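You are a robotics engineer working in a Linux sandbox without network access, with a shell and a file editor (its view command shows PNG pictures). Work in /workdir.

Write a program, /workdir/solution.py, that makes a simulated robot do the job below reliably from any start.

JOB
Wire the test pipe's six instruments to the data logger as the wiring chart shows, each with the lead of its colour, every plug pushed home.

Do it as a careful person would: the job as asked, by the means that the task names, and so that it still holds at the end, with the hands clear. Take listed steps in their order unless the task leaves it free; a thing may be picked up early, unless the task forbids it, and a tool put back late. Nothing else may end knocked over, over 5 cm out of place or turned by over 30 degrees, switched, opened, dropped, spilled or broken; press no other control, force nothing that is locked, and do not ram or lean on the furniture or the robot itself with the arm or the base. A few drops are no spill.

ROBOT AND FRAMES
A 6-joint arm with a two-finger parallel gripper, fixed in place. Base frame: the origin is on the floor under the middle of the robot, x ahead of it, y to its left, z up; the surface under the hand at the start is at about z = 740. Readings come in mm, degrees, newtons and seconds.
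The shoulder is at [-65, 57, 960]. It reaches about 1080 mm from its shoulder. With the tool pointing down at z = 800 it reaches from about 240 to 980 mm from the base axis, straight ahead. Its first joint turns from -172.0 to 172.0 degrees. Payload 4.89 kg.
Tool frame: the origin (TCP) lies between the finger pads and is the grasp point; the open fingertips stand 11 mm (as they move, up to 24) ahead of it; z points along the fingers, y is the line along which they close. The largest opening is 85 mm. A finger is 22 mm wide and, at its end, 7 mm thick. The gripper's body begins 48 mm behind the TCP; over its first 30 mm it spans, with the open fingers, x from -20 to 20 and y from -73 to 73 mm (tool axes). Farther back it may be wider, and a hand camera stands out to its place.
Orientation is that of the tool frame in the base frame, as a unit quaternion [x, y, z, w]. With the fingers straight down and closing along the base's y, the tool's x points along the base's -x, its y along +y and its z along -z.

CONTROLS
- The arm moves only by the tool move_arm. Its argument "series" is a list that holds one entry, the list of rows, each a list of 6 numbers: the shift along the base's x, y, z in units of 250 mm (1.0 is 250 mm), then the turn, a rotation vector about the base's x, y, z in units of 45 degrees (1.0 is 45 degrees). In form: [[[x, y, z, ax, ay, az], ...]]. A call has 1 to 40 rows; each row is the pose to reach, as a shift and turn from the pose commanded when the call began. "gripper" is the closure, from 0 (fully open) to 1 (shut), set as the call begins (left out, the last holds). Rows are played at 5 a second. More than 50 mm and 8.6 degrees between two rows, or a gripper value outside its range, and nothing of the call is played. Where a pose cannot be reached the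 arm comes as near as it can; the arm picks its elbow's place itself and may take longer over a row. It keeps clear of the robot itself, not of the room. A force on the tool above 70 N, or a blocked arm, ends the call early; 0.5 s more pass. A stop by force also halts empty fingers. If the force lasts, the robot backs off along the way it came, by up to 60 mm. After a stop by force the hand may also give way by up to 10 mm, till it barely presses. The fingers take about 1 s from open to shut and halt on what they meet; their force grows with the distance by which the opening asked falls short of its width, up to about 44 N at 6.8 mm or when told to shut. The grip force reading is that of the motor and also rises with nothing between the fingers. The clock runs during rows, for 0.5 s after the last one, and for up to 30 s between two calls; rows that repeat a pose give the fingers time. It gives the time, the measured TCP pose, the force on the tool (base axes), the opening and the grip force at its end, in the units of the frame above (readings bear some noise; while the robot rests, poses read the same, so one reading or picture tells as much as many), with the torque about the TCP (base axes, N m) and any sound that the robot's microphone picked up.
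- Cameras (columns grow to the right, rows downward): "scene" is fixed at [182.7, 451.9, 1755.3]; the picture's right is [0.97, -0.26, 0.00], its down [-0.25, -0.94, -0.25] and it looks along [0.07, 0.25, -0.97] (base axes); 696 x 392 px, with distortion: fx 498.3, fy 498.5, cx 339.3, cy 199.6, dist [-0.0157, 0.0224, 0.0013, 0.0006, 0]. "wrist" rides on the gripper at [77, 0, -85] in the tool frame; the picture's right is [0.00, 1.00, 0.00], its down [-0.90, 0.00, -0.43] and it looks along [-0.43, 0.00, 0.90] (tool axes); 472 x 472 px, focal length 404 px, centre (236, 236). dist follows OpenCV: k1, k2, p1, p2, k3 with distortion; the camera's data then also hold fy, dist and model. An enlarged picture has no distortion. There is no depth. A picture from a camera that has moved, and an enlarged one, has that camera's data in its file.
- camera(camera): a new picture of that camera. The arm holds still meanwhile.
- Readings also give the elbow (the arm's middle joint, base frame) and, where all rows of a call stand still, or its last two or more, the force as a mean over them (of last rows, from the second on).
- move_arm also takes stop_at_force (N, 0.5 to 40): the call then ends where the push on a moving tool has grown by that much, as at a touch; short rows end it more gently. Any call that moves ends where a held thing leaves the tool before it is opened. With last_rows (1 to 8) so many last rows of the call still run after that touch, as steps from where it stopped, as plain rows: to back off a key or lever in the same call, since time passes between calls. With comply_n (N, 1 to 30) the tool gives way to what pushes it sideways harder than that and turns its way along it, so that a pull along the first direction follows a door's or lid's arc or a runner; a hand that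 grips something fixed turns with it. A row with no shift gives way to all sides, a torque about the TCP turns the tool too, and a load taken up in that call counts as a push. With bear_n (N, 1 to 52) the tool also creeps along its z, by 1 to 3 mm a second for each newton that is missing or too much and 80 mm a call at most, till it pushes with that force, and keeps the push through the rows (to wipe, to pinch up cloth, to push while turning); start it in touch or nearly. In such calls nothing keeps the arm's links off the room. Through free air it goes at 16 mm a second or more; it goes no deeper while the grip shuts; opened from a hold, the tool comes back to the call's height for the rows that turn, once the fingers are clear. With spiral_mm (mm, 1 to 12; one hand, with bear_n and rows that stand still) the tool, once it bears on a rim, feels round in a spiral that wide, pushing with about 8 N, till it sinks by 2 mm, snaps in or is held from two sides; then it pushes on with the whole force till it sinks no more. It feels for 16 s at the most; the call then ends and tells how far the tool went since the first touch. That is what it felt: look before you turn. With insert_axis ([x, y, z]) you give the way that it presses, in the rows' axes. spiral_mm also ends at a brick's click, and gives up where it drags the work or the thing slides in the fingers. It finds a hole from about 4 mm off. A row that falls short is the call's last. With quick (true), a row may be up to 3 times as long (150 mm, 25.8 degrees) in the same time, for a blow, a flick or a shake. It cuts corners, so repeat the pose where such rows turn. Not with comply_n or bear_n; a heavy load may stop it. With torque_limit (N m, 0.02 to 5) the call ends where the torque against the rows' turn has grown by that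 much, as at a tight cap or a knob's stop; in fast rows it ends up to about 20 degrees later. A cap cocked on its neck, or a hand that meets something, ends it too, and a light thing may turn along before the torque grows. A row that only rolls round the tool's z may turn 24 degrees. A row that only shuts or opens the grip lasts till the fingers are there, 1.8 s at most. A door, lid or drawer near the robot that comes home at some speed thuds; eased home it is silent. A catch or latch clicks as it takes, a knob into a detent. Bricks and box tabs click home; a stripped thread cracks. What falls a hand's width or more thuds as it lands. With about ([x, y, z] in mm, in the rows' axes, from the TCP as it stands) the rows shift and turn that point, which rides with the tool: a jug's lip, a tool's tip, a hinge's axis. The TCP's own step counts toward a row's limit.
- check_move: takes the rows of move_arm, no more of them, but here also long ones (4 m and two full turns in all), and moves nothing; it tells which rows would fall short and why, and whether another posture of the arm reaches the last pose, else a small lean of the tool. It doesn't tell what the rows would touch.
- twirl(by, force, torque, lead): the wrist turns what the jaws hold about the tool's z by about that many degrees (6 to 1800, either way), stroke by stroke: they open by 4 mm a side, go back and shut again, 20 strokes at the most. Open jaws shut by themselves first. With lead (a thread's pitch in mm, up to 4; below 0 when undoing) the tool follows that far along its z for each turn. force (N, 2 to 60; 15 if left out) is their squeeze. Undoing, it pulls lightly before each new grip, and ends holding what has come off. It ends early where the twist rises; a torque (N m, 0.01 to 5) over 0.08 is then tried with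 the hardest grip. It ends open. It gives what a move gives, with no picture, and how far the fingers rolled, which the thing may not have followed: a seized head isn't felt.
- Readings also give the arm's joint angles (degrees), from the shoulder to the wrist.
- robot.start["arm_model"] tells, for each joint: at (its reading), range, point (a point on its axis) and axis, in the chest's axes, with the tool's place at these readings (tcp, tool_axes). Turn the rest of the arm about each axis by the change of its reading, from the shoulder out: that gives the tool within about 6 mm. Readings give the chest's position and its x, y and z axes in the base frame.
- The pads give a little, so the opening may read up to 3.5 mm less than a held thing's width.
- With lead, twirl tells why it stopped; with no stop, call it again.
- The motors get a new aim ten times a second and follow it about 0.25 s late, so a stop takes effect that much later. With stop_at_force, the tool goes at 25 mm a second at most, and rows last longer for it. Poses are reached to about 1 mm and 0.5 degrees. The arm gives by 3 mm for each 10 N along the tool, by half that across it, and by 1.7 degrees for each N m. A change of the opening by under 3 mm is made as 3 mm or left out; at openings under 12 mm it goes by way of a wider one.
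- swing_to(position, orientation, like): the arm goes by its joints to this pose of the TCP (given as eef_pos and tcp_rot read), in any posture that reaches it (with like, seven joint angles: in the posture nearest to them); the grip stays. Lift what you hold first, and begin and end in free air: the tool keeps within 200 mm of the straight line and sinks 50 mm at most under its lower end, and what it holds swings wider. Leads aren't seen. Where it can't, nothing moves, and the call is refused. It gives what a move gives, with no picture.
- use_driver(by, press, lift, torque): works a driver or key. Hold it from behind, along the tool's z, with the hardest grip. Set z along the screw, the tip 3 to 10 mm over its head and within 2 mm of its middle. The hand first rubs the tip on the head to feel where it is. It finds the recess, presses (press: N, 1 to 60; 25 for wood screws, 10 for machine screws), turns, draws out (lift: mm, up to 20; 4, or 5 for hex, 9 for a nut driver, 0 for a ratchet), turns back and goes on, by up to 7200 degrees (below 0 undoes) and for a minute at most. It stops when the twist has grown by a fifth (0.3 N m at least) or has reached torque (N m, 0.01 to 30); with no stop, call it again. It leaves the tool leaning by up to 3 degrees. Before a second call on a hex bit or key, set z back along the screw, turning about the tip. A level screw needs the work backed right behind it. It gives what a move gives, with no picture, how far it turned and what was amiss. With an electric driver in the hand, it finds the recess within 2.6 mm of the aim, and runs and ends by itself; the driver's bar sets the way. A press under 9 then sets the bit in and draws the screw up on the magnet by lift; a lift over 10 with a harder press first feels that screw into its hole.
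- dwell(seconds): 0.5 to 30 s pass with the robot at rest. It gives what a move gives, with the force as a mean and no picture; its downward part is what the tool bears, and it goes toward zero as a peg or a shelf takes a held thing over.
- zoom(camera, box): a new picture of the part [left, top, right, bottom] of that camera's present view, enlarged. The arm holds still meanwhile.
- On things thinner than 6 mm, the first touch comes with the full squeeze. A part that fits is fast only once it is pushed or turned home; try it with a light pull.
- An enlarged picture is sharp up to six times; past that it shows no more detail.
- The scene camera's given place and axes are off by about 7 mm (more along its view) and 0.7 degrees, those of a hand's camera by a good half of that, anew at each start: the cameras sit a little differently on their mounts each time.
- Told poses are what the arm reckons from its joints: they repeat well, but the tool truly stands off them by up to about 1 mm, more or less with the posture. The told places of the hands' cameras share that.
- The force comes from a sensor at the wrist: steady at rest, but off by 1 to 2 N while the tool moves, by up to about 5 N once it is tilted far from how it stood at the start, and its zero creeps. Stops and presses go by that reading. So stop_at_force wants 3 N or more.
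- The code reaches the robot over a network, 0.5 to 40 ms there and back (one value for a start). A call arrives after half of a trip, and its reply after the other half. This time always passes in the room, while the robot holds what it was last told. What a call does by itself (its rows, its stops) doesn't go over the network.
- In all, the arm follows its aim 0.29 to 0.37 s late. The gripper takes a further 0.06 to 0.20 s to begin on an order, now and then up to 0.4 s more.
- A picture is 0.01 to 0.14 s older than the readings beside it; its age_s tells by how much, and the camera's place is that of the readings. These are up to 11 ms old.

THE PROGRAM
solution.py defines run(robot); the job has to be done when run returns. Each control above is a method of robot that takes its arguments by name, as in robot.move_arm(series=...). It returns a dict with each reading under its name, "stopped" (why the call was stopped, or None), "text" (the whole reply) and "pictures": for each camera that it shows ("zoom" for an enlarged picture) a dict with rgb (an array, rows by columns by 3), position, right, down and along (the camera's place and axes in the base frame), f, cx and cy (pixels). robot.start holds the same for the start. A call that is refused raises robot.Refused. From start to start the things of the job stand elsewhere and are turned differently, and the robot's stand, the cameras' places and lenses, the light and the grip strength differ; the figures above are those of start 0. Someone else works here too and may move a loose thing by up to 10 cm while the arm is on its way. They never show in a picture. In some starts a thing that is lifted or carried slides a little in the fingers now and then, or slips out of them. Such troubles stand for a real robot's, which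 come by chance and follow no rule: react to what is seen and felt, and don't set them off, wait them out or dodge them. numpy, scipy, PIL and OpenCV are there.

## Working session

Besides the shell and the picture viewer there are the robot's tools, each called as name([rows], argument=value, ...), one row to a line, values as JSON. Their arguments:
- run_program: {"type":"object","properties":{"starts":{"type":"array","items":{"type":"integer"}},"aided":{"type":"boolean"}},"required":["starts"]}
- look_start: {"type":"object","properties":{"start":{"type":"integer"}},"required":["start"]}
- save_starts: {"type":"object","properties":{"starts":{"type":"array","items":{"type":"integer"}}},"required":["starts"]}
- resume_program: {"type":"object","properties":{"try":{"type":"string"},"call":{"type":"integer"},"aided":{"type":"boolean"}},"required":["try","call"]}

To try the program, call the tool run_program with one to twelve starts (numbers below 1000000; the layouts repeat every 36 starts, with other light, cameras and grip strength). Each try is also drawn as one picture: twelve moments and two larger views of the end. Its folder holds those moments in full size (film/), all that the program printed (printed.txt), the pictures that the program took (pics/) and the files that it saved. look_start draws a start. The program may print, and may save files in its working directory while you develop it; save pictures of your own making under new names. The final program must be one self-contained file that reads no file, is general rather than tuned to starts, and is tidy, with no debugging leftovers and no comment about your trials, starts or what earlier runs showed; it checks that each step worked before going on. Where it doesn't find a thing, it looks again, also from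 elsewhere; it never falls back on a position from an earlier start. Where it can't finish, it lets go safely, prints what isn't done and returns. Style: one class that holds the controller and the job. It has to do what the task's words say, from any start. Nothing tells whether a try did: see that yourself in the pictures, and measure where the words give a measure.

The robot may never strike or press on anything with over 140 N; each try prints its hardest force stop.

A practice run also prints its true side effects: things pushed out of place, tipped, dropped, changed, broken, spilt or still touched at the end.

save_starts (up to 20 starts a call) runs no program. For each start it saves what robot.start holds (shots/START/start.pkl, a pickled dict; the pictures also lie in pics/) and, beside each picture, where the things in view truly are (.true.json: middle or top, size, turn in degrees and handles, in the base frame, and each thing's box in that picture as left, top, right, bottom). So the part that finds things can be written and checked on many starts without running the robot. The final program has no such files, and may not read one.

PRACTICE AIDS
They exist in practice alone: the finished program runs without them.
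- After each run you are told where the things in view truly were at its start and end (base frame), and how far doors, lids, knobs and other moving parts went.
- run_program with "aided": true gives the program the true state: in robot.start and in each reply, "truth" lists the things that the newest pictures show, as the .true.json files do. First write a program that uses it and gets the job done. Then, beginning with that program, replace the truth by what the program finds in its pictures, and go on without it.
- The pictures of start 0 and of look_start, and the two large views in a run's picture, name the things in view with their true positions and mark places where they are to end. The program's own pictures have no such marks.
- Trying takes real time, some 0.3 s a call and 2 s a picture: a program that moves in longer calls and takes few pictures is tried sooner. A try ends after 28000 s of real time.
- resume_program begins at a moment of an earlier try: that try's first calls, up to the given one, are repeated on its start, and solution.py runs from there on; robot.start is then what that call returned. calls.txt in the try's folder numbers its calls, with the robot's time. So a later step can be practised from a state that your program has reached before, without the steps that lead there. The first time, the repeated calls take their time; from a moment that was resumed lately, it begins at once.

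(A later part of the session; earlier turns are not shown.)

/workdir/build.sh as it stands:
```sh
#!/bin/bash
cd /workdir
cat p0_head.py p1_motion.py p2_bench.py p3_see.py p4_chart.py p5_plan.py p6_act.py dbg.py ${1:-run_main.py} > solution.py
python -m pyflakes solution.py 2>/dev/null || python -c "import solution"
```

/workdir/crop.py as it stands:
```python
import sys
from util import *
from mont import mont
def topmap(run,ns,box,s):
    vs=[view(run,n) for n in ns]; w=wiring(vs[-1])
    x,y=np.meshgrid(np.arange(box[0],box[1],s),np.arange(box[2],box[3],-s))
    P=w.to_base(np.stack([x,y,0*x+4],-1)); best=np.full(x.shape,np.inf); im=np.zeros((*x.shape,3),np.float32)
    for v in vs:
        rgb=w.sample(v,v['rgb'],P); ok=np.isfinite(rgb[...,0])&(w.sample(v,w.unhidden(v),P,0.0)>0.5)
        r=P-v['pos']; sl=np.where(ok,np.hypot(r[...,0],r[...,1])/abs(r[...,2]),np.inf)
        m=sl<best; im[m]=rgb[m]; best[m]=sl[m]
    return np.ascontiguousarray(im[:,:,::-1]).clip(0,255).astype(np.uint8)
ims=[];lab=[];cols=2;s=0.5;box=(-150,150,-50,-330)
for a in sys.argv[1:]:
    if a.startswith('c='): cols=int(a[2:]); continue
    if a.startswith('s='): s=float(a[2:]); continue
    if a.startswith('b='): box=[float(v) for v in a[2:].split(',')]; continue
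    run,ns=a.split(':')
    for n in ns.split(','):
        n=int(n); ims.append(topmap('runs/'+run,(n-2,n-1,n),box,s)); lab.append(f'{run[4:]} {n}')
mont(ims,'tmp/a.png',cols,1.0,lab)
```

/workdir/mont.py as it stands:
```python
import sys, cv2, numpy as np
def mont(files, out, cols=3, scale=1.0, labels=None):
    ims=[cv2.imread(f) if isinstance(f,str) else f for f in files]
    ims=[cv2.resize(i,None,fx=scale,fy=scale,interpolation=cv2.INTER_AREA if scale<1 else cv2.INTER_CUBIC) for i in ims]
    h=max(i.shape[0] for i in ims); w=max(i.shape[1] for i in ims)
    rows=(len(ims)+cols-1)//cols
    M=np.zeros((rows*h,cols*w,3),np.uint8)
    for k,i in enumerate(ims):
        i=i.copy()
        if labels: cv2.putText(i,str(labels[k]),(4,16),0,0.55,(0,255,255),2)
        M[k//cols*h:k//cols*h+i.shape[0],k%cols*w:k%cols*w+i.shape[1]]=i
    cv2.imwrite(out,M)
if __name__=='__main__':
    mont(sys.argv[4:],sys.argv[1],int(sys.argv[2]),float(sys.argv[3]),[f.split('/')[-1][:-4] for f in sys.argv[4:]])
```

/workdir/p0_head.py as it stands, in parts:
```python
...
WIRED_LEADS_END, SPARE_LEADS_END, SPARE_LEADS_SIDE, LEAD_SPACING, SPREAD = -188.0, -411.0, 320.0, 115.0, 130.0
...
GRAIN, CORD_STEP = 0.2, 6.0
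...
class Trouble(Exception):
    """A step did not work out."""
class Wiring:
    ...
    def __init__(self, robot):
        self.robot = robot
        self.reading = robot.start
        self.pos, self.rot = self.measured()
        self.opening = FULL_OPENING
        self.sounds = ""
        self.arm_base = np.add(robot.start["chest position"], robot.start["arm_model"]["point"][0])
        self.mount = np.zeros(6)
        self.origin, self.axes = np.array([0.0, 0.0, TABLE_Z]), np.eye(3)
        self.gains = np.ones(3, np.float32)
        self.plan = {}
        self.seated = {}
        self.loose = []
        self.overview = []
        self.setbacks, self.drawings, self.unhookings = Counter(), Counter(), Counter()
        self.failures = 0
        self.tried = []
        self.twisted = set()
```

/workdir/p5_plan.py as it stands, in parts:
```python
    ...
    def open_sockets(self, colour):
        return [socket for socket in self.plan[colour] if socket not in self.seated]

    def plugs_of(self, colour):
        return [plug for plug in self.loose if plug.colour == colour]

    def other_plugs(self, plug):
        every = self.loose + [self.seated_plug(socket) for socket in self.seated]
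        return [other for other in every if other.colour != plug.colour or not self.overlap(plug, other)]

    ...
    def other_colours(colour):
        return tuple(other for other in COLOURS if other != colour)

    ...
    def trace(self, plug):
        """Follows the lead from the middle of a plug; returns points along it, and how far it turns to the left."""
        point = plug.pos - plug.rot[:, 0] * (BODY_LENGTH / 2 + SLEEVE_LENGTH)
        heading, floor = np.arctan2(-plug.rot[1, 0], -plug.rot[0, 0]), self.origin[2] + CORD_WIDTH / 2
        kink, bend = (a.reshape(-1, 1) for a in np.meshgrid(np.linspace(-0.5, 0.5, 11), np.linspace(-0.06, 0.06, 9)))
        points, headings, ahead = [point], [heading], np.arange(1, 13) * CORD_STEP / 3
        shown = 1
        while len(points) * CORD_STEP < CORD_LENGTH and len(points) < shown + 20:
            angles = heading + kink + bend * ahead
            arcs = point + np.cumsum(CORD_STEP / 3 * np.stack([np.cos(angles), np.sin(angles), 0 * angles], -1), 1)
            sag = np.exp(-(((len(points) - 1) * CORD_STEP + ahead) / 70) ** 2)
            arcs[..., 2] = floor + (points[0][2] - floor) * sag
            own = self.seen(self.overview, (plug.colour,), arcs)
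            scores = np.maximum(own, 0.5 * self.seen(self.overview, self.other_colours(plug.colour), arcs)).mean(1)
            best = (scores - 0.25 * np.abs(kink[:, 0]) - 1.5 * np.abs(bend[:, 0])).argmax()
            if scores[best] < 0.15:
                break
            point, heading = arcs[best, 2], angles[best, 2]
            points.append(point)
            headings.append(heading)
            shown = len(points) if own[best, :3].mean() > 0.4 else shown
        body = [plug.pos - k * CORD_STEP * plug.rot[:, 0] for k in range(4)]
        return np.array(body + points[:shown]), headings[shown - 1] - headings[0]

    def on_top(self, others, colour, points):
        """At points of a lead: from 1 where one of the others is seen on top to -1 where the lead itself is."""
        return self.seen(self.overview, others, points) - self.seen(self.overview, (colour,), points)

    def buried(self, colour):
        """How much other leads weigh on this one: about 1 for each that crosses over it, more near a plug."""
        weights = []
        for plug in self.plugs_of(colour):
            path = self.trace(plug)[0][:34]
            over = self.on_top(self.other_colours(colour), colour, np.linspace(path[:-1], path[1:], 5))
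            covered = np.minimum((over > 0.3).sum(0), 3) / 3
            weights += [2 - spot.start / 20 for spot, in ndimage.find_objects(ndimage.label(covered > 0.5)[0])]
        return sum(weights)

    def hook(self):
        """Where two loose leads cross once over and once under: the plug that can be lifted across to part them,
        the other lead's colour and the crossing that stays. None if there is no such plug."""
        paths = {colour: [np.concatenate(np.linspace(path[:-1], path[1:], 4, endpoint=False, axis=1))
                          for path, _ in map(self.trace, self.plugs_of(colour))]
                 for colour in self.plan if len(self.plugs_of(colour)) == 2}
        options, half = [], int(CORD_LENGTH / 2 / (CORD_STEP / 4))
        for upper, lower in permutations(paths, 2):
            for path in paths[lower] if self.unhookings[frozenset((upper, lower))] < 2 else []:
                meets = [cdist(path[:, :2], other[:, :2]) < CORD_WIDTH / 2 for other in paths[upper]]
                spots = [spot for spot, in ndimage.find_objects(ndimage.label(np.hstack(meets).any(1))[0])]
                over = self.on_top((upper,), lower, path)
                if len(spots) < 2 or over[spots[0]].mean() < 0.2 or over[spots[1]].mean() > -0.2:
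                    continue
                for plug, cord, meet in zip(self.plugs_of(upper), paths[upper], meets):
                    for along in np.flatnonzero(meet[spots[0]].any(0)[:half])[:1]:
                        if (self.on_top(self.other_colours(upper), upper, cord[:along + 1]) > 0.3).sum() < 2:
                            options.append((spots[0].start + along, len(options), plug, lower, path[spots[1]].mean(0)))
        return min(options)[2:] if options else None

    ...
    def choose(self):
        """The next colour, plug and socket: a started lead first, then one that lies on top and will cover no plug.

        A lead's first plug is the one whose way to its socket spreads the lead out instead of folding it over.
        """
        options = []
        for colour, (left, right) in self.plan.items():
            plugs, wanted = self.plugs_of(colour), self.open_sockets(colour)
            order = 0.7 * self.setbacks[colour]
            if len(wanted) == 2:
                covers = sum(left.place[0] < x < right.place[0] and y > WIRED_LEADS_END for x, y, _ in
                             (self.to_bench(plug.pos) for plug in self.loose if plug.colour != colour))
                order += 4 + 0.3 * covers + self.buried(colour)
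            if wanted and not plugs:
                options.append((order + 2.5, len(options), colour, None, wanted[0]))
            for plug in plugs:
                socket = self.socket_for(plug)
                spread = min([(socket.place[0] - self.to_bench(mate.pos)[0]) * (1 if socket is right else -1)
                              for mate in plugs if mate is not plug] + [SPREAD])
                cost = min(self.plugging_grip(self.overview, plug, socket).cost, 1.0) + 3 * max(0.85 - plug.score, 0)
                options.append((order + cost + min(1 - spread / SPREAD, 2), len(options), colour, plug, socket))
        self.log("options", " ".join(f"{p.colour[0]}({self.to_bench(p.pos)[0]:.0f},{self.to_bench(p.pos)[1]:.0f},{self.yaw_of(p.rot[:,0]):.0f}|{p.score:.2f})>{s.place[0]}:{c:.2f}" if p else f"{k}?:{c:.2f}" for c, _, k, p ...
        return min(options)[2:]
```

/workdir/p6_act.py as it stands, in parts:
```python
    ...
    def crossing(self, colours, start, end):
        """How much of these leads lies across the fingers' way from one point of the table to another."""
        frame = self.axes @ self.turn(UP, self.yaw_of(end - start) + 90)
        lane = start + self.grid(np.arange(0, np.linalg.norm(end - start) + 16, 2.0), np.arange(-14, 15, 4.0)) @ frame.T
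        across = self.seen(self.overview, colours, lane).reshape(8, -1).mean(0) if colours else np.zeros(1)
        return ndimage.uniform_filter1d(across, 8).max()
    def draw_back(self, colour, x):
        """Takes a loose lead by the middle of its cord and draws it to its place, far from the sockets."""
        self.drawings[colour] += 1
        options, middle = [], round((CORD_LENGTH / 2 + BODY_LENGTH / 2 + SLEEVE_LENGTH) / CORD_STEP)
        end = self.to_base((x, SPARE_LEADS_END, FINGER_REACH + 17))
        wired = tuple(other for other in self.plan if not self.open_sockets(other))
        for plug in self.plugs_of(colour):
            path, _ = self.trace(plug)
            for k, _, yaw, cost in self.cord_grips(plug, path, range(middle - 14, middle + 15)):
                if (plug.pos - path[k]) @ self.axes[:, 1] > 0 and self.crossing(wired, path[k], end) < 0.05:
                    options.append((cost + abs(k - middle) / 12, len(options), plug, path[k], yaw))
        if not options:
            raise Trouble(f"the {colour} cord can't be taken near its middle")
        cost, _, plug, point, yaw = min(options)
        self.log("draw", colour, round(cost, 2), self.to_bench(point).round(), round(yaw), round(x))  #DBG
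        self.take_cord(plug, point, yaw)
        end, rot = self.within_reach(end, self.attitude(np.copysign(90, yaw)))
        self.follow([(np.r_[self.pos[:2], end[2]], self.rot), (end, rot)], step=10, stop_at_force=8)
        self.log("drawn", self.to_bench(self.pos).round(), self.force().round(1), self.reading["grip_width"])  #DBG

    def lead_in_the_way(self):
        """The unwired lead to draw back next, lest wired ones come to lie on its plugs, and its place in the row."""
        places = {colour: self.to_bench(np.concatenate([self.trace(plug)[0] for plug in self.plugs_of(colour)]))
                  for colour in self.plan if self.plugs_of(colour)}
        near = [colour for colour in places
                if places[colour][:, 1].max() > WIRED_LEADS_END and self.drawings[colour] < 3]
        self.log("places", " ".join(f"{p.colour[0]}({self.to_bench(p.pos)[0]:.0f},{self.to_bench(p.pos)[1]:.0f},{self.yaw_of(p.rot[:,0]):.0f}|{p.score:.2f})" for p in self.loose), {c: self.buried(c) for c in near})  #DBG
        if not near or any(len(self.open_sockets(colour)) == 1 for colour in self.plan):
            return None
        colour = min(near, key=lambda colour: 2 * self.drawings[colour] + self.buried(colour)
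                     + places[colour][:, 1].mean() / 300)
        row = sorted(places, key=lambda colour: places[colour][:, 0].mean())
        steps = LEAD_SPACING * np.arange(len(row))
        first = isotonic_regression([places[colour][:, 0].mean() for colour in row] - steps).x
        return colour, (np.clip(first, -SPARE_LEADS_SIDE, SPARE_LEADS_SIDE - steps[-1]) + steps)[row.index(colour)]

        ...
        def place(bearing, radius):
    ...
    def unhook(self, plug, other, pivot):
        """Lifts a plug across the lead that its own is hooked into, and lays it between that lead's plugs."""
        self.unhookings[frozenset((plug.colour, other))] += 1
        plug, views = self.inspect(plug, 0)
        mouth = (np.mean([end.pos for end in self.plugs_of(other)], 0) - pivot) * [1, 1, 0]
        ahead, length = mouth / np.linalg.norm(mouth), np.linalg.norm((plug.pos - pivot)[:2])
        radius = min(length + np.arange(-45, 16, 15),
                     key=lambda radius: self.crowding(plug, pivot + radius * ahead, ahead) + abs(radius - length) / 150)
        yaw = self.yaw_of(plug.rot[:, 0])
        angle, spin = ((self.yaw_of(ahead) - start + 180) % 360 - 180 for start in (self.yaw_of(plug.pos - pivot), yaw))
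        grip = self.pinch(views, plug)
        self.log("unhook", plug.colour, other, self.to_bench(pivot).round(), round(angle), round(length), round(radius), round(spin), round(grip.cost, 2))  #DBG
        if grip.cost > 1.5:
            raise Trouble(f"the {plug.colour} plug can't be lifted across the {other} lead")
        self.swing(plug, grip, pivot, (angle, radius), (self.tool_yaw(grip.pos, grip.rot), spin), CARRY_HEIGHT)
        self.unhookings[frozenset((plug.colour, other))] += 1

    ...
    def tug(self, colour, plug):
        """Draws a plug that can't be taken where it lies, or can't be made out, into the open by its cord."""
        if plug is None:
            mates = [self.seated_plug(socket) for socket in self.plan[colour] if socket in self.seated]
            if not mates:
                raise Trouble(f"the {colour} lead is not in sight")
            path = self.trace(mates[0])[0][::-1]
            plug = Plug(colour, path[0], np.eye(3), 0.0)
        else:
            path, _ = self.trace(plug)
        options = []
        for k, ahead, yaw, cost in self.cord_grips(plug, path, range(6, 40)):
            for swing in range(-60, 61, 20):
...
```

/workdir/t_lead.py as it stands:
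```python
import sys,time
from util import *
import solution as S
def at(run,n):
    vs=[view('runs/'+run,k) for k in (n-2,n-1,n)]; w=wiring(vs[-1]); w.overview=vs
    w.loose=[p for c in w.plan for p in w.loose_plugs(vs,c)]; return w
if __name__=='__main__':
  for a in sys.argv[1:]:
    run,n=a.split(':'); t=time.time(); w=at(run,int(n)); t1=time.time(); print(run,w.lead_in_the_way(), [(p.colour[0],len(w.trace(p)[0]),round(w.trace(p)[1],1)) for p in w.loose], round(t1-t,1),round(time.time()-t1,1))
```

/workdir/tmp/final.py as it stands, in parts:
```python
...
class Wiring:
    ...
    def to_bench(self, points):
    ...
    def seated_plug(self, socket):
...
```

View /workdir/tmp/a.png

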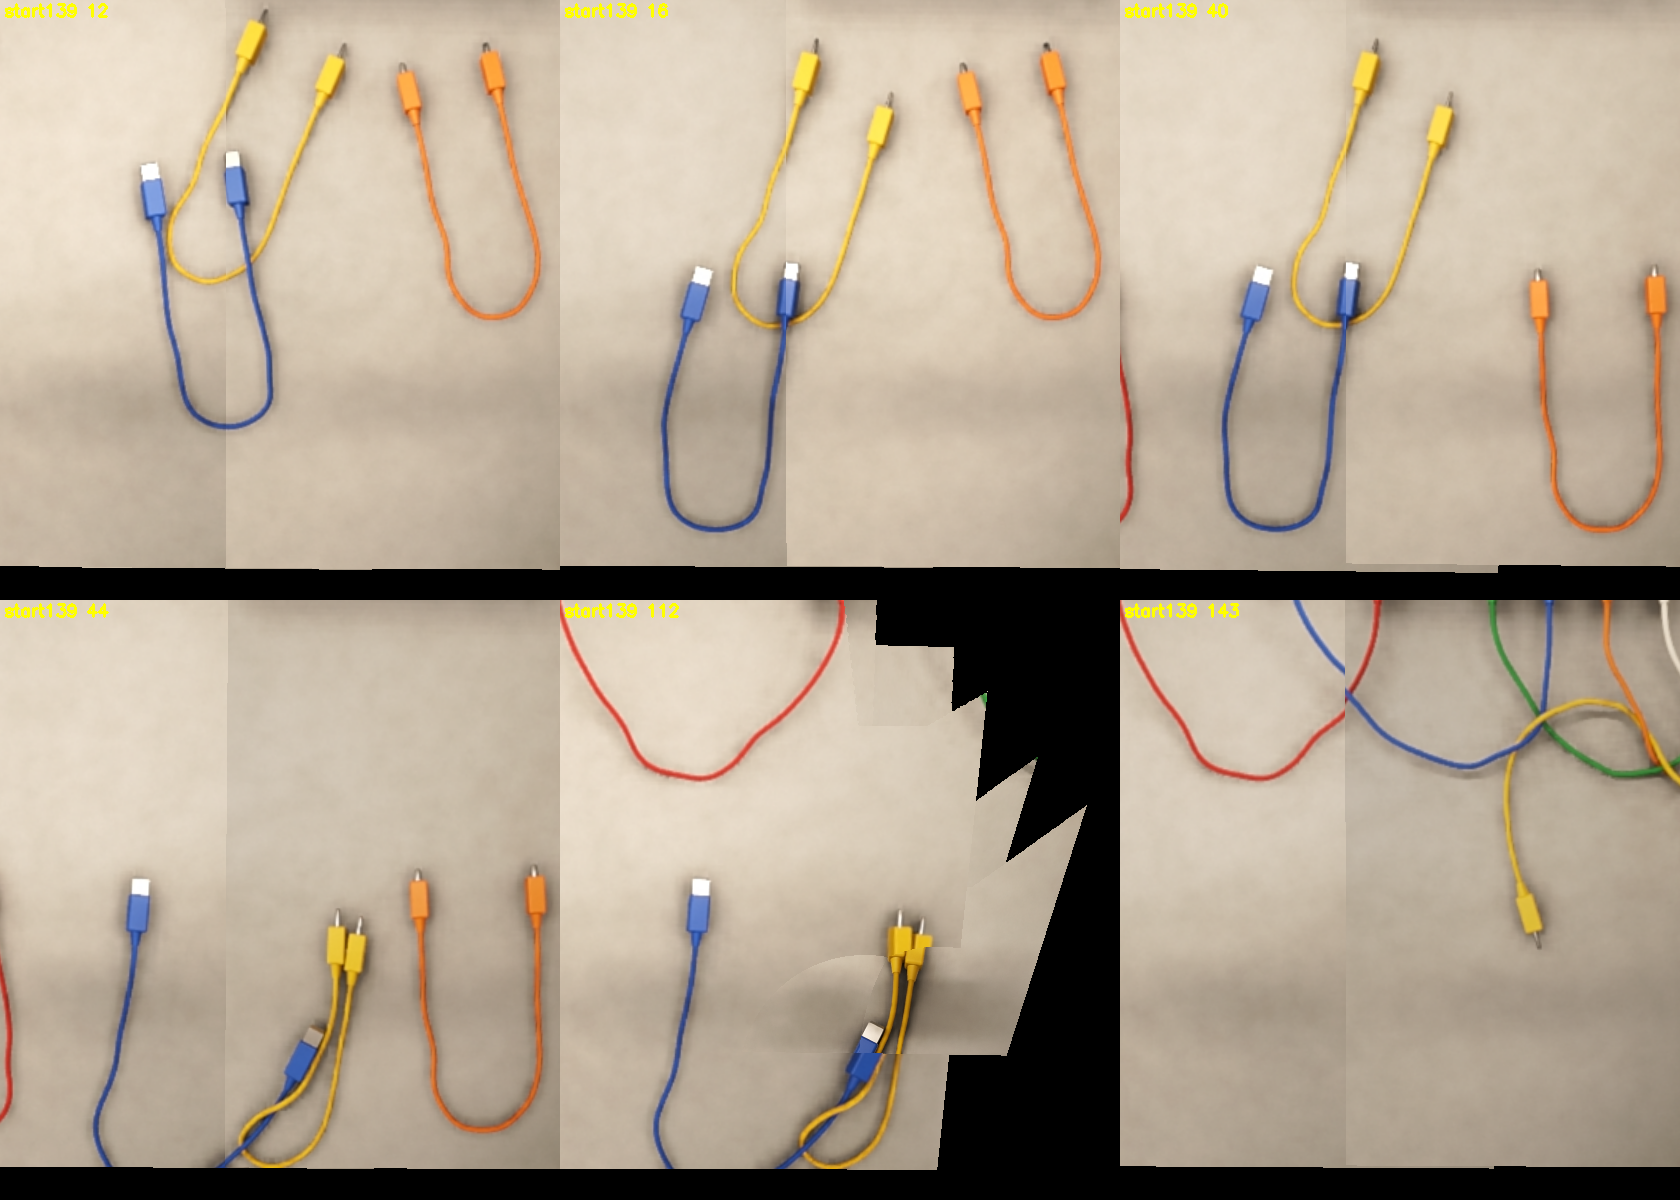

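```bash
cd /workdir && for f in p0_head p5_plan p6_act; do cp $f.py old/${f}_v6.py; done && python - <<'E'
import re
s=open('p5_plan.py').read()
s=s.replace('''        self.overview = []
        for places in''','''        self.overview, self.traces = [], {}
        for places in''')
s=s.replace('''how far it turns to the left."""
        point = plug.pos''','''how far it turns to the left."""
        if plug.pos.tobytes() in self.traces:
            return self.traces[plug.pos.tobytes()]
        point = plug.pos''')
s=s.replace('''        return np.array(body + points[:shown]), headings[shown - 1] - headings[0]
''','''        self.traces[plug.pos.tobytes()] = np.array(body + points[:shown]), headings[shown - 1] - headings[0]
        return self.traces[plug.pos.tobytes()]
''')
a=s.index('    def buried(self'); b=s.index('    def hook(self')
s=s[:a]+'''    def lying_on(self, colour):
        """The leads that lie on this one, and how much they weigh: about 1 for each crossing, more near a plug."""
        weights = Counter()
        for plug, other in product(self.plugs_of(colour), self.other_colours(colour)):
            path = self.trace(plug)[0][:34]
            covered = (self.on_top((other,), colour, np.linspace(path[:-1], path[1:], 5)) > 0.3).sum(0) > 1
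            for spot, in ndimage.find_objects(ndimage.label(covered)[0]):
                weights[other] += 2 - spot.start / 20
        return weights

    def hindrance(self, colour):
        """What speaks against starting on this lead: those that lie on it, and those that it would come to lie on."""
        left, right = (socket.place[0] for socket in self.plan[colour])
        paths = [self.to_bench(self.trace(plug)[0]).T for plug in self.loose if plug.colour != colour]
        covered = sum(((left < x) & (x < right) & (y > WIRED_LEADS_END)).any() for x, y, _ in paths)
        return covered + sum(self.lying_on(colour).values())

'''+s[b:]
s=s.replace('''            for path in paths[lower] if self.unhookings[frozenset((upper, lower))] < 2 else []:
''','''            if self.unhookings[frozenset((upper, lower))] >= 2 or set(self.lying_on(upper)) - {lower}:
                continue
            for path in paths[lower]:
''')
s=s.replace('''        for colour, (left, right) in self.plan.items():
            plugs, wanted = self.plugs_of(colour), self.open_sockets(colour)
            order = 0.7 * self.setbacks[colour]
            if len(wanted) == 2:
                covers = sum(left.place[0] < x < right.place[0] and y > WIRED_LEADS_END for x, y, _ in
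                             (self.to_bench(plug.pos) for plug in self.loose if plug.colour != colour))
                order += 4 + 0.3 * covers + self.buried(colour)
''','''        for colour, (_, right) in self.plan.items():
            plugs, wanted = self.plugs_of(colour), self.open_sockets(colour)
            order = 0.7 * self.setbacks[colour] + (4 + 1.5 * self.hindrance(colour) if len(wanted) == 2 else 0)
''')
open('p5_plan.py','w').write(s)

s=open('p0_head.py').read()
s=s.replace('''        self.overview = []
''','''        self.overview, self.traces = [], {}
''')
open('p0_head.py','w').write(s)

s=open('p6_act.py').read()
s=s.replace('''        wired = tuple(other for other in self.plan if not self.open_sockets(other))
''','''        wired, above = tuple(other for other in self.plan if not self.open_sockets(other)), tuple(self.lying_on(colour))
''')
s=s.replace('''                    options.append((cost + abs(k - middle) / 12, len(options), plug, path[k], yaw))
''','''                    cost += abs(k - middle) / 12 + min(20 * self.crossing(above, path[k], end), 4)
                    options.append((cost, len(options), plug, path[k], yaw))
''')
s=s.replace('''        """The unwired lead to draw back next, lest wired ones come to lie on its plugs, and its place in the row."""
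''','''        """The unwired lead to draw back next, lest wired ones come to lie on it, and its place in the row.

        One that lies under another waits as long as some lead can be wired without hindrance.
        """
''')
s=s.replace("{c: self.buried(c) for c in near})","{c[0]: [k[0] for k in self.lying_on(c)] for c in places if self.lying_on(c)})")
s=s.replace('''        colour = min(near, key=lambda colour: 2 * self.drawings[colour] + self.buried(colour)
                     + places[colour][:, 1].mean() / 300)
''','''        colour = min(near, key=lambda colour: 2 * self.drawings[colour] + sum(self.lying_on(colour).values())
                     + places[colour][:, 1].mean() / 300)
        if self.lying_on(colour) and not all(map(self.hindrance, places)):
            return None
''')
s=s.replace('''        if grip.cost > 1.5:
            raise Trouble(f"the {plug.colour} plug can't be lifted across the {other} lead")
''','''        if grip.cost > 1.5:
            return self.tug(plug.colour, plug)
''')
open('p6_act.py','w').write(s)
E
grep -n "buried" p*.py; ./build.sh; cat util.py | head -40; cat > t_order.py <<'E'
import sys,time,glob,re
from t_lead import *
for a in sys.argv[1:]:
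    run,ns=a.split(':')
    for n in ns.split(','):
        t=time.time(); w=at(run,int(n)); w.log=lambda *a:None
        h=w.hook()
        print(run,n,{c[0]:{k[0]:round(v,1) for k,v in w.lying_on(c).items()} for c in w.plan if w.lying_on(c)},'hook',h and (h[0].colour,h[1]),'way',w.lead_in_the_way(),{c[0]:round(float(w.hindrance(c)),1) for c in w.plan},round(time.time()-t,1))
E
python t_order.py 037_start135:12,23,27,34,41,49 037_start139:12,16,40,44
```

```text
import json, numpy as np, cv2
def cam(f):
    d=json.load(open(f.replace('.png','.json')))
    for k in ('position','right','down','along'): d[k]=np.array(d[k],float)
    d['rgb']=cv2.imread(f)[:,:,::-1].copy()
    return d
def ray(c,u,v):
    x=(u-c['cx'])/c['f']; y=(v-c['cy'])/c.get('fy',c['f'])
    if 'dist' in c:
        p=cv2.undistortPoints(np.array([[[x,y]]],float),np.eye(3),np.array(c['dist'],float))[0,0]; x,y=p
    return c['along']+x*c['right']+y*c['down']
def onz(c,u,v,z):
    r=ray(c,u,v); return c['position']+r*(z-c['position'][2])/r[2]
def proj(c,P):
    d=np.asarray(P,float)-c['position']; z=d@c['along']
    return np.stack([c['cx']+c['f']*(d@c['right'])/z,c['cy']+c.get('fy',c['f'])*(d@c['down'])/z],-1)
def tri(obs):
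    A=np.zeros((3,3));b=np.zeros(3)
    for c,u,v in obs:
        r=ray(c,u,v); r/=np.linalg.norm(r); M=np.eye(3)-np.outer(r,r); A+=M;b+=M@c['position']
    return np.linalg.solve(A,b)
def projd(c,P):
    d=np.asarray(P,float)-c['position']; z=d@c['along']
    x=(d@c['right'])/z; y=(d@c['down'])/z
    if 'dist' in c:
        k1,k2,p1,p2,k3=c['dist']; r2=x*x+y*y; g=1+k1*r2+k2*r2**2+k3*r2**3
        x,y=x*g+2*p1*x*y+p2*(r2+2*x*x),y*g+p1*(r2+2*y*y)+2*p2*x*y
    return np.stack([c['cx']+c['f']*x,c['cy']+c.get('fy',c['f'])*y],-1)
def rect(c,O,A,B,ar,br,s,grid=None):
    a=np.arange(ar[0],ar[1],s); b=np.arange(br[1],br[0],-s)
    P=O+a[None,:,None]*A+b[:,None,None]*B
    uv=projd(c,P).astype(np.float32)
    im=cv2.remap(np.ascontiguousarray(c['rgb'][:,:,::-1]),uv[...,0],uv[...,1],cv2.INTER_CUBIC)
    if grid:
        for x in range(int(np.ceil(ar[0]/grid)*grid),int(ar[1]),grid):
            k=int((x-ar[0])/s); im[::4,k]=(0,255,0); cv2.putText(im,str(x),(k+2,10),0,0.35,(0,255,255),1)
        for y in range(int(np.ceil(br[0]/grid)*grid),int(br[1]),grid):
            k=min(int((br[1]-y)/s),len(im)-1); im[k,::4]=(0,255,0); cv2.putText(im,str(y),(0,k-2),0,0.35,(0,255,255),1)
    return im
import pickle, glob
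037_start135 12 {'y': {'o': 1.2, 'b': 0.5}, 'b': {'y': 1.3}, 'g': {'w': 0.8}, 'w': {'g': 1.4}} hook ('green', 'white') way ('orange', np.float64(-40.35624110079647)) {'r': 2.0, 'y': 4.8, 'b': 5.3, 'g': 4.8, 'o': 2.0, 'w': 3.4} 2.1
037_start135 23 {'y': {'o': 1.2, 'b': 0.5}, 'b': {'y': 1.2}, 'g': {'w': 0.9}} hook None way ('orange', np.float64(-40.1264964261797)) {'r': 2.0, 'y': 4.8, 'b': 5.2, 'g': 5.0, 'o': 0.0, 'w': 2.0} 2.1
037_start135 27 {'y': {'b': 0.5, 'o': 0.9}, 'b': {'o': 2.1, 'y': 1.2}, 'g': {'w': 0.9}} hook ('orange', 'yellow') way None {'r': 2.0, 'y': 3.4, 'b': 5.3, 'g': 3.0, 'o': 0.0, 'w': 2.0} 2.3
037_start135 34 {'y': {'o': 0.4, 'b': 0.5}, 'b': {'o': 2.1, 'y': 1.2, 'r': 0.7}, 'g': {'w': 0.9}} hook None way None {'r': 2.0, 'y': 3.0, 'b': 5.0, 'g': 3.0, 'o': 0.0, 'w': 2.0} 2.2
037_start135 41 {'y': {'b': 0.8, 'o': 0.6}, 'b': {'r': 2.1, 'o': 2.1}, 'g': {'w': 0.9}, 'o': {'y': 1.4}} hook ('orange', 'yellow') way ('green', np.float64(320.0)) {'r': 3.0, 'y': 3.3, 'b': 6.2, 'g': 2.9, 'o': 1.4, 'w': 2.0} 2.3
037_start135 49 {'y': {'r': 0.6, 'o': 0.6, 'b': 0.6}, 'b': {'o': 2.7, 'r': 0.9}, 'g': {'w': 0.9}, 'o': {'r': 2.1, 'b': 1.2, 'y': 1.1}} hook None way None {'r': 0.0, 'y': 1.8, 'b': 3.7, 'g': 0.9, 'o': 4.5, 'w': 0.0} 2.6
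037_start139 12 {'y': {'b': 0.8}} hook None way ('blue', np.float64(-187.4830531736451)) {'r': 4.0, 'y': 2.8, 'b': 4.0, 'g': 4.0, 'o': 2.0, 'w': 2.0} 1.9
037_start139 16 {'y': {'b': 0.6}} hook None way ('orange', np.float64(61.43515620383363)) {'r': 2.0, 'y': 0.6, 'b': 4.0, 'g': 4.0, 'o': 2.0, 'w': 2.0} 1.9
037_start139 40 {'y': {'b': 0.6}} hook None way None {'r': 2.0, 'y': 0.6, 'b': 2.0, 'g': 0.0, 'o': 0.0, 'w': 0.0} 2.0
037_start139 44 {'y': {'b': 0.6}, 'b': {'y': 1.7}} hook ('yellow', 'blue') way None {'r': 0.0, 'y': 0.6, 'b': 1.7, 'g': 0.0, 'o': 0.0, 'w': 0.0} 2.1
```

```bash
cd /workdir && python - <<'E'
s=open('p5_plan.py').read()
a=s.index('        weights = Counter()\n'); b=s.index('    def hindrance(self')
s=s[:a]+'''        weights = Counter()
        for plug in self.plugs_of(colour):
            path = self.trace(plug)[0][:34]
            over = self.on_top(self.other_colours(colour), colour, np.linspace(path[:-1], path[1:], 5))
            for spot, in ndimage.find_objects(ndimage.label((over > 0.3).sum(0) > 1)[0]):
                near = [(cdist(self.trace(other)[0][:, :2], path[spot, :2]).min(), other.colour)
                        for other in self.other_plugs(plug) if other.colour != colour]
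                weights.update({other: 2 - spot.start / 20 for _, other in sorted(near)[:1]})
        return weights

'''+s[b:]
s=s.replace("or set(self.lying_on(upper)) - {lower}:","or set(self.lying_on(upper)) != {lower}:")
open('p5_plan.py','w').write(s)
E
./build.sh; python t_order.py 037_start135:12,23,27,34,41,49 037_start139:12,16,40,44; cat t_hook2.py | head -30
```

```text
037_start135 12 {'y': {'o': 1.2, 'b': 0.5}, 'b': {'y': 1.3}, 'g': {'w': 0.8}, 'w': {'g': 1.4}} hook ('green', 'white') way ('orange', np.float64(-40.35624110079647)) {'r': 2.0, 'y': 4.8, 'b': 5.3, 'g': 4.8, 'o': 2.0, 'w': 3.4} 1.9
037_start135 23 {'y': {'o': 1.2, 'b': 0.5}, 'b': {'y': 1.2}, 'g': {'w': 0.9}} hook None way ('orange', np.float64(-40.1264964261797)) {'r': 2.0, 'y': 4.8, 'b': 5.2, 'g': 5.0, 'o': 0.0, 'w': 2.0} 2.0
037_start135 27 {'y': {'b': 0.5, 'o': 0.9}, 'b': {'o': 2.1}, 'g': {'w': 0.9}} hook None way None {'r': 2.0, 'y': 3.4, 'b': 4.1, 'g': 3.0, 'o': 0.0, 'w': 2.0} 2.1
037_start135 34 {'y': {'o': 0.5}, 'b': {'o': 2.1, 'y': 1.2}, 'g': {'w': 0.9}} hook None way None {'r': 2.0, 'y': 2.5, 'b': 4.3, 'g': 3.0, 'o': 0.0, 'w': 2.0} 2.1
037_start135 41 {'y': {'b': 0.8, 'o': 0.6}, 'b': {'o': 2.1}, 'g': {'w': 0.9}, 'o': {'y': 1.4}} hook ('orange', 'yellow') way ('green', np.float64(320.0)) {'r': 3.0, 'y': 3.3, 'b': 4.2, 'g': 2.9, 'o': 1.4, 'w': 2.0} 2.0
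037_start135 49 {'y': {'o': 0.6}, 'b': {'o': 2.8}, 'g': {'w': 0.9}, 'o': {'y': 1.9, 'b': 0.9}} hook ('yellow', 'orange') way None {'r': 0.0, 'y': 0.6, 'b': 2.8, 'g': 0.9, 'o': 2.9, 'w': 0.0} 2.4
037_start139 12 {'y': {'b': 0.8}} hook None way ('blue', np.float64(-187.4830531736451)) {'r': 4.0, 'y': 2.8, 'b': 4.0, 'g': 4.0, 'o': 2.0, 'w': 2.0} 1.7
037_start139 16 {'y': {'b': 0.6}} hook None way ('orange', np.float64(61.43515620383363)) {'r': 2.0, 'y': 0.6, 'b': 4.0, 'g': 4.0, 'o': 2.0, 'w': 2.0} 1.7
037_start139 40 {'y': {'b': 0.6}} hook None way None {'r': 2.0, 'y': 0.6, 'b': 2.0, 'g': 0.0, 'o': 0.0, 'w': 0.0} 1.8
037_start139 44 {'y': {'b': 0.6}, 'b': {'y': 1.7}} hook ('yellow', 'blue') way None {'r': 0.0, 'y': 0.6, 'b': 1.7, 'g': 0.0, 'o': 0.0, 'w': 0.0} 2.0
import os,re,sys,glob
from util import *
import solution as S
for d in sorted(glob.glob('runs/031_*')+glob.glob('runs/024_*')+glob.glob('runs/020_*')+glob.glob('runs/015_*')):
    if not os.path.exists(d+'/views/012.pkl') or int(d.split('start')[1])%36 not in (6,16,19,20,26,27,30): continue
    m=re.search(r'v(\d+)\] (places|options)',open(d+'/log.txt').read())
    n=int(m[1]); n=12 if n in (12,16) else 16 if n==20 else n
    vs=[view(d,j) for j in (n-2,n-1,n)]; w=wiring(vs[-1]); w.overview=vs; w.seated={}
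    if 'state' not in vs[-1]: w.balance(vs[1])
    w.loose=[p for c in w.plan for p in w.loose_plugs(vs,c)]
    w.log=lambda *a: print("    ",*a)
    h=w.hook(); k=int(d.split('start')[1])
    if h or k%36 in (6,16,19,20,26,27,30): print(d[5:],k%36,len(w.loose),h and (h[0].colour,w.to_bench(h[0].pos)[:2].round(),h[1],w.to_bench(h[2])[:2].round()))
```

```bash
cd /workdir && python - <<'E'
s=open('p5_plan.py').read()
a=s.index('        weights = Counter()\n'); b=s.index('    def hook(self')
s=s[:a]+'''        weights = Counter()
        for plug, other in product(self.plugs_of(colour), self.other_colours(colour)):
            path = self.trace(plug)[0][:34]
            near = (cdist(self.to_bench(path[1:])[:, :2], self.course(other)[:, :2]) < 2 * CORD_STEP).any(1)
            covered = (self.on_top((other,), colour, np.linspace(path[:-1], path[1:], 5)) > 0.3).sum(0) > 1
            for spot, in ndimage.find_objects(ndimage.label(near & covered)[0]):
                weights[other] += 2 - spot.start / 20
        return weights

    def hindrance(self, colour):
        """What speaks against starting on this lead: those that lie on it, and those that it would come to lie on."""
        left, right = (socket.place[0] for socket in self.plan[colour])
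        courses = [self.course(other).T for other in self.other_colours(colour) if self.open_sockets(other)]
        covered = sum(((left < x) & (x < right) & (y > WIRED_LEADS_END)).any() for x, y, _ in courses)
        return covered + sum(self.lying_on(colour).values())

'''+s[b:]
s=s.replace('''    def on_top(self, others''','''    def course(self, colour):
        """Points along a lead, in the bench frame, as far as it can be followed from its plugs."""
        ends = self.plugs_of(colour) + self.seated_plugs_of(colour)
        return self.to_bench(np.reshape([point for end in ends for point in self.trace(end)[0]], (-1, 3)))

    def on_top(self, others''')
s=s.replace('''    def other_plugs(self, plug):''','''    def seated_plugs_of(self, colour):
        return [self.seated_plug(socket) for socket in self.plan[colour] if socket in self.seated]

    def other_plugs(self, plug):''')
open('p5_plan.py','w').write(s)
s=open('p6_act.py').read()
s=s.replace('''        places = {colour: self.to_bench(np.concatenate([self.trace(plug)[0] for plug in self.plugs_of(colour)]))
                  for colour in self.plan if self.plugs_of(colour)}
''','''        places = {colour: self.course(colour) for colour in self.plan if self.plugs_of(colour)}
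''')
s=s.replace('''            mates = [self.seated_plug(socket) for socket in self.plan[colour] if socket in self.seated]
''','''            mates = self.seated_plugs_of(colour)
''')
open('p6_act.py','w').write(s)
E
./build.sh; python t_order.py 037_start135:12,23,27,34,41,49 037_start139:12,16,40,44
cat > t_first.py <<'E'
import os,re,sys,glob
from t_lead import *
for d in sorted(glob.glob('runs/03[4567]_*')):
    if not os.path.exists(d+'/views/012.pkl'): continue
    log=open(d+'/log.txt').read()
    n=int(re.search(r'v(\d+)\] chart',log)[1])+3
    w=at(d[5:],n); w.log=lambda *a:None
    h=w.hook(); k=int(d.split('start')[1])
    old=re.search(r'v%d\] unhook (\w+ \w+)'%(n+2),log)
    print(d[5:],k%36,len(w.loose),'old',old and old[1],'new',h and (h[0].colour,h[1]),' '.join(c[0]+'<'+''.join(k[0] for k in w.lying_on(c)) for c in w.plan if w.lying_on(c)))
E
python t_first.py
```

```text
037_start135 12 {'y': {'o': 1.2, 'b': 0.5}, 'b': {'y': 1.3}, 'g': {'w': 0.8}, 'w': {'g': 1.4}} hook ('green', 'white') way ('orange', np.float64(-40.35624110079647)) {'r': 1.0, 'y': 3.8, 'b': 3.3, 'g': 2.8, 'o': 1.0, 'w': 2.4} 2.0
037_start135 23 {'y': {'o': 1.2, 'b': 0.5}, 'b': {'y': 1.2}, 'g': {'w': 0.9}} hook None way ('orange', np.float64(-40.1264964261797)) {'r': 1.0, 'y': 3.8, 'b': 3.2, 'g': 3.0, 'o': 0.0, 'w': 1.0} 2.1
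037_start135 27 {'y': {'b': 0.5, 'o': 0.9}, 'b': {'o': 2.1, 'y': 1.2}, 'g': {'w': 0.9}} hook None way None {'r': 1.0, 'y': 2.4, 'b': 4.3, 'g': 1.9, 'o': 0.0, 'w': 1.0} 2.3
037_start135 34 {'y': {'o': 0.4, 'b': 0.5}, 'b': {'o': 2.1, 'y': 1.2}, 'g': {'w': 0.9}} hook None way None {'r': 1.0, 'y': 1.9, 'b': 4.3, 'g': 1.9, 'o': 0.0, 'w': 1.0} 2.4
037_start135 41 {'y': {'b': 0.8, 'o': 0.6}, 'b': {'o': 2.1}, 'g': {'w': 0.9}, 'o': {'y': 1.4}} hook ('orange', 'yellow') way ('green', np.float64(320.0)) {'r': 2.0, 'y': 2.3, 'b': 3.1, 'g': 1.9, 'o': 1.4, 'w': 1.0} 2.3
037_start135 49 {'y': {'o': 0.6, 'b': 0.6}, 'b': {'o': 2.7}, 'g': {'w': 0.9}, 'o': {'b': 1.2, 'y': 1.1}} hook None way None {'r': 0.0, 'y': 1.2, 'b': 2.7, 'g': 0.9, 'o': 2.4, 'w': 0.0} 2.6
037_start139 12 {'y': {'b': 0.8}} hook None way ('blue', np.float64(-187.4830531736451)) {'r': 2.0, 'y': 1.8, 'b': 2.0, 'g': 2.0, 'o': 1.0, 'w': 1.0} 2.0
037_start139 16 {'y': {'b': 0.6}} hook None way ('orange', np.float64(61.43515620383363)) {'r': 1.0, 'y': 0.6, 'b': 2.0, 'g': 2.0, 'o': 1.0, 'w': 1.0} 1.9
037_start139 40 {'y': {'b': 0.6}} hook None way None {'r': 1.0, 'y': 0.6, 'b': 1.0, 'g': 0.0, 'o': 0.0, 'w': 0.0} 2.1
037_start139 44 {'y': {'b': 0.6}, 'b': {'y': 1.7}} hook ('yellow', 'blue') way None {'r': 0.0, 'y': 0.6, 'b': 1.7, 'g': 0.0, 'o': 0.0, 'w': 0.0} 2.2
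034_start38 2 12 old orange white new ('orange', 'white') r<b o<w w<o
034_start42 6 12 old orange yellow new ('orange', 'yellow') y<o o<y
034_start50 14 12 old None new None 
034_start52 16 12 old orange yellow new ('orange', 'yellow') y<o o<y
034_start56 20 12 old yellow orange new ('yellow', 'orange') r<b y<o o<y
034_start61 25 12 old None new None 
034_start62 26 12 old yellow blue new ('yellow', 'blue') y<b b<y
034_start63 27 12 old green white new ('green', 'white') y<ob b<y g<w w<g
034_start66 30 12 old orange white new ('orange', 'white') b<r o<w w<o
034_start88 16 12 old orange yellow new ('orange', 'yellow') y<o o<y
034_start91 19 12 old blue yellow new ('blue', 'yellow') y<b b<y w<o
034_start99 27 12 old green white new ('green', 'white') y<ob b<y g<w w<g
035_start108 0 12 old None new None 
035_start109 1 12 old None new None 
035_start110 2 12 old orange white new ('orange', 'white') r<b o<w w<o
035_start111 3 12 old None new None b<y
035_start112 4 12 old None new None y<b
035_start113 5 12 old None new None b<y w<g
035_start114 6 12 old orange yellow new ('orange', 'yellow') y<o o<y
035_start115 7 12 old None new None 
035_start116 8 12 old None new None 
035_start117 9 12 old None new None y<b
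035_start118 10 12 old None new None 
035_start119 11 12 old None new None y<o
036_start120 12 12 old None new None y<b o<w
036_start121 13 12 old None new None w<oTraceback (most recent call last):
  File "/workdir/t_first.py", line 6, in <module>
    n=int(re.search(r'v(\d+)\] chart',log)[1])+3
          ~~~~~~~~~~~~~~~~~~~~~~~~~~~~~~~~^^^
TypeError: 'NoneType' object is not subscriptable
```

```bash
cd /workdir && sed -i "s/if not os.path.exists(d+'\/views\/012.pkl'): continue/if not os.path.exists(d+'\/views\/012.pkl') or d.endswith('036_start122') or d<'runs\/036_start123': continue/" t_first.py && python t_first.py; awk 'length>120 && !/#DBG/' p*.py
```

```text
036_start123 15 12 old None new None 
036_start124 16 12 old orange yellow new ('orange', 'yellow') y<o o<y
036_start125 17 12 old None new None y<b
036_start126 18 12 old None new None y<b
036_start127 19 12 old blue yellow new ('blue', 'yellow') y<b b<y w<o
036_start128 20 12 old yellow orange new ('yellow', 'orange') r<b y<o o<y
036_start129 21 12 old None new None b<y
036_start130 22 12 old None new None y<o
036_start131 23 12 old None new None y<b
037_start122 14 12 old None new None 
037_start132 24 12 old None new None 
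037_start133 25 12 old None new None 
037_start134 26 12 old yellow blue new ('yellow', 'blue') y<b b<y
037_start135 27 12 old green white new ('green', 'white') y<ob b<y g<w w<g
037_start136 28 12 old None new None 
037_start137 29 12 old None new None y<o b<y o<y
037_start138 30 12 old orange white new ('orange', 'white') b<r o<w w<o
037_start139 31 12 old None new None y<b
037_start140 32 12 old None new None 
037_start141 33 12 old None new None b<r
037_start142 34 12 old None new None y<w o<w
```

```bash
cd /workdir && grep -E "places|draw |unhook|blocked|free|SEATED" runs/037_start137/log.txt | cut -c1-70 | grep -v places | head -30; python crop.py s=0.75 c=3 b=-240,180,-20,-470 037_start137:12,20,24,28,32,36
```

```text
[43 v12] draw red 0.0 [-248. -320.    2.] -73 -291
[80 v16] draw green 0.0 [ 252. -282.    2.] 65 292
[117 v20] draw white 0.0 [ 216. -219.    2.] -68 182
[157 v24] draw orange 0.0 [  28. -303.    2.] -76 49
[194 v28] draw yellow 0.0 [ -61. -273.    2.] 75 -52
[230 v32] draw blue 0.08 [-108. -279.    2.] -65 -168
[310 v39] SEATED yellow inlet temperature False
[371 v46] SEATED yellow port 2 False
[432 v53] SEATED orange outlet pressure False
[490 v60] SEATED orange port 5 False
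[550 v67] SEATED blue port 4 False
[607 v74] SEATED blue reference meter False
[664 v81] SEATED red port 1 False
[718 v88] SEATED red inlet pressure False
[772 v95] SEATED white port 6 False
[797 v101] blocked inf
[797 v101] free white 0.3 [-20.    0.   19.4] 0.0
[838 v107] blocked inf
[838 v107] free white 0.15 [10.   0.  19.4] 0.0
[905 v114] SEATED white outlet temperature False
[967 v121] SEATED green port 3 False
[1020 v128] SEATED green test meter False
```

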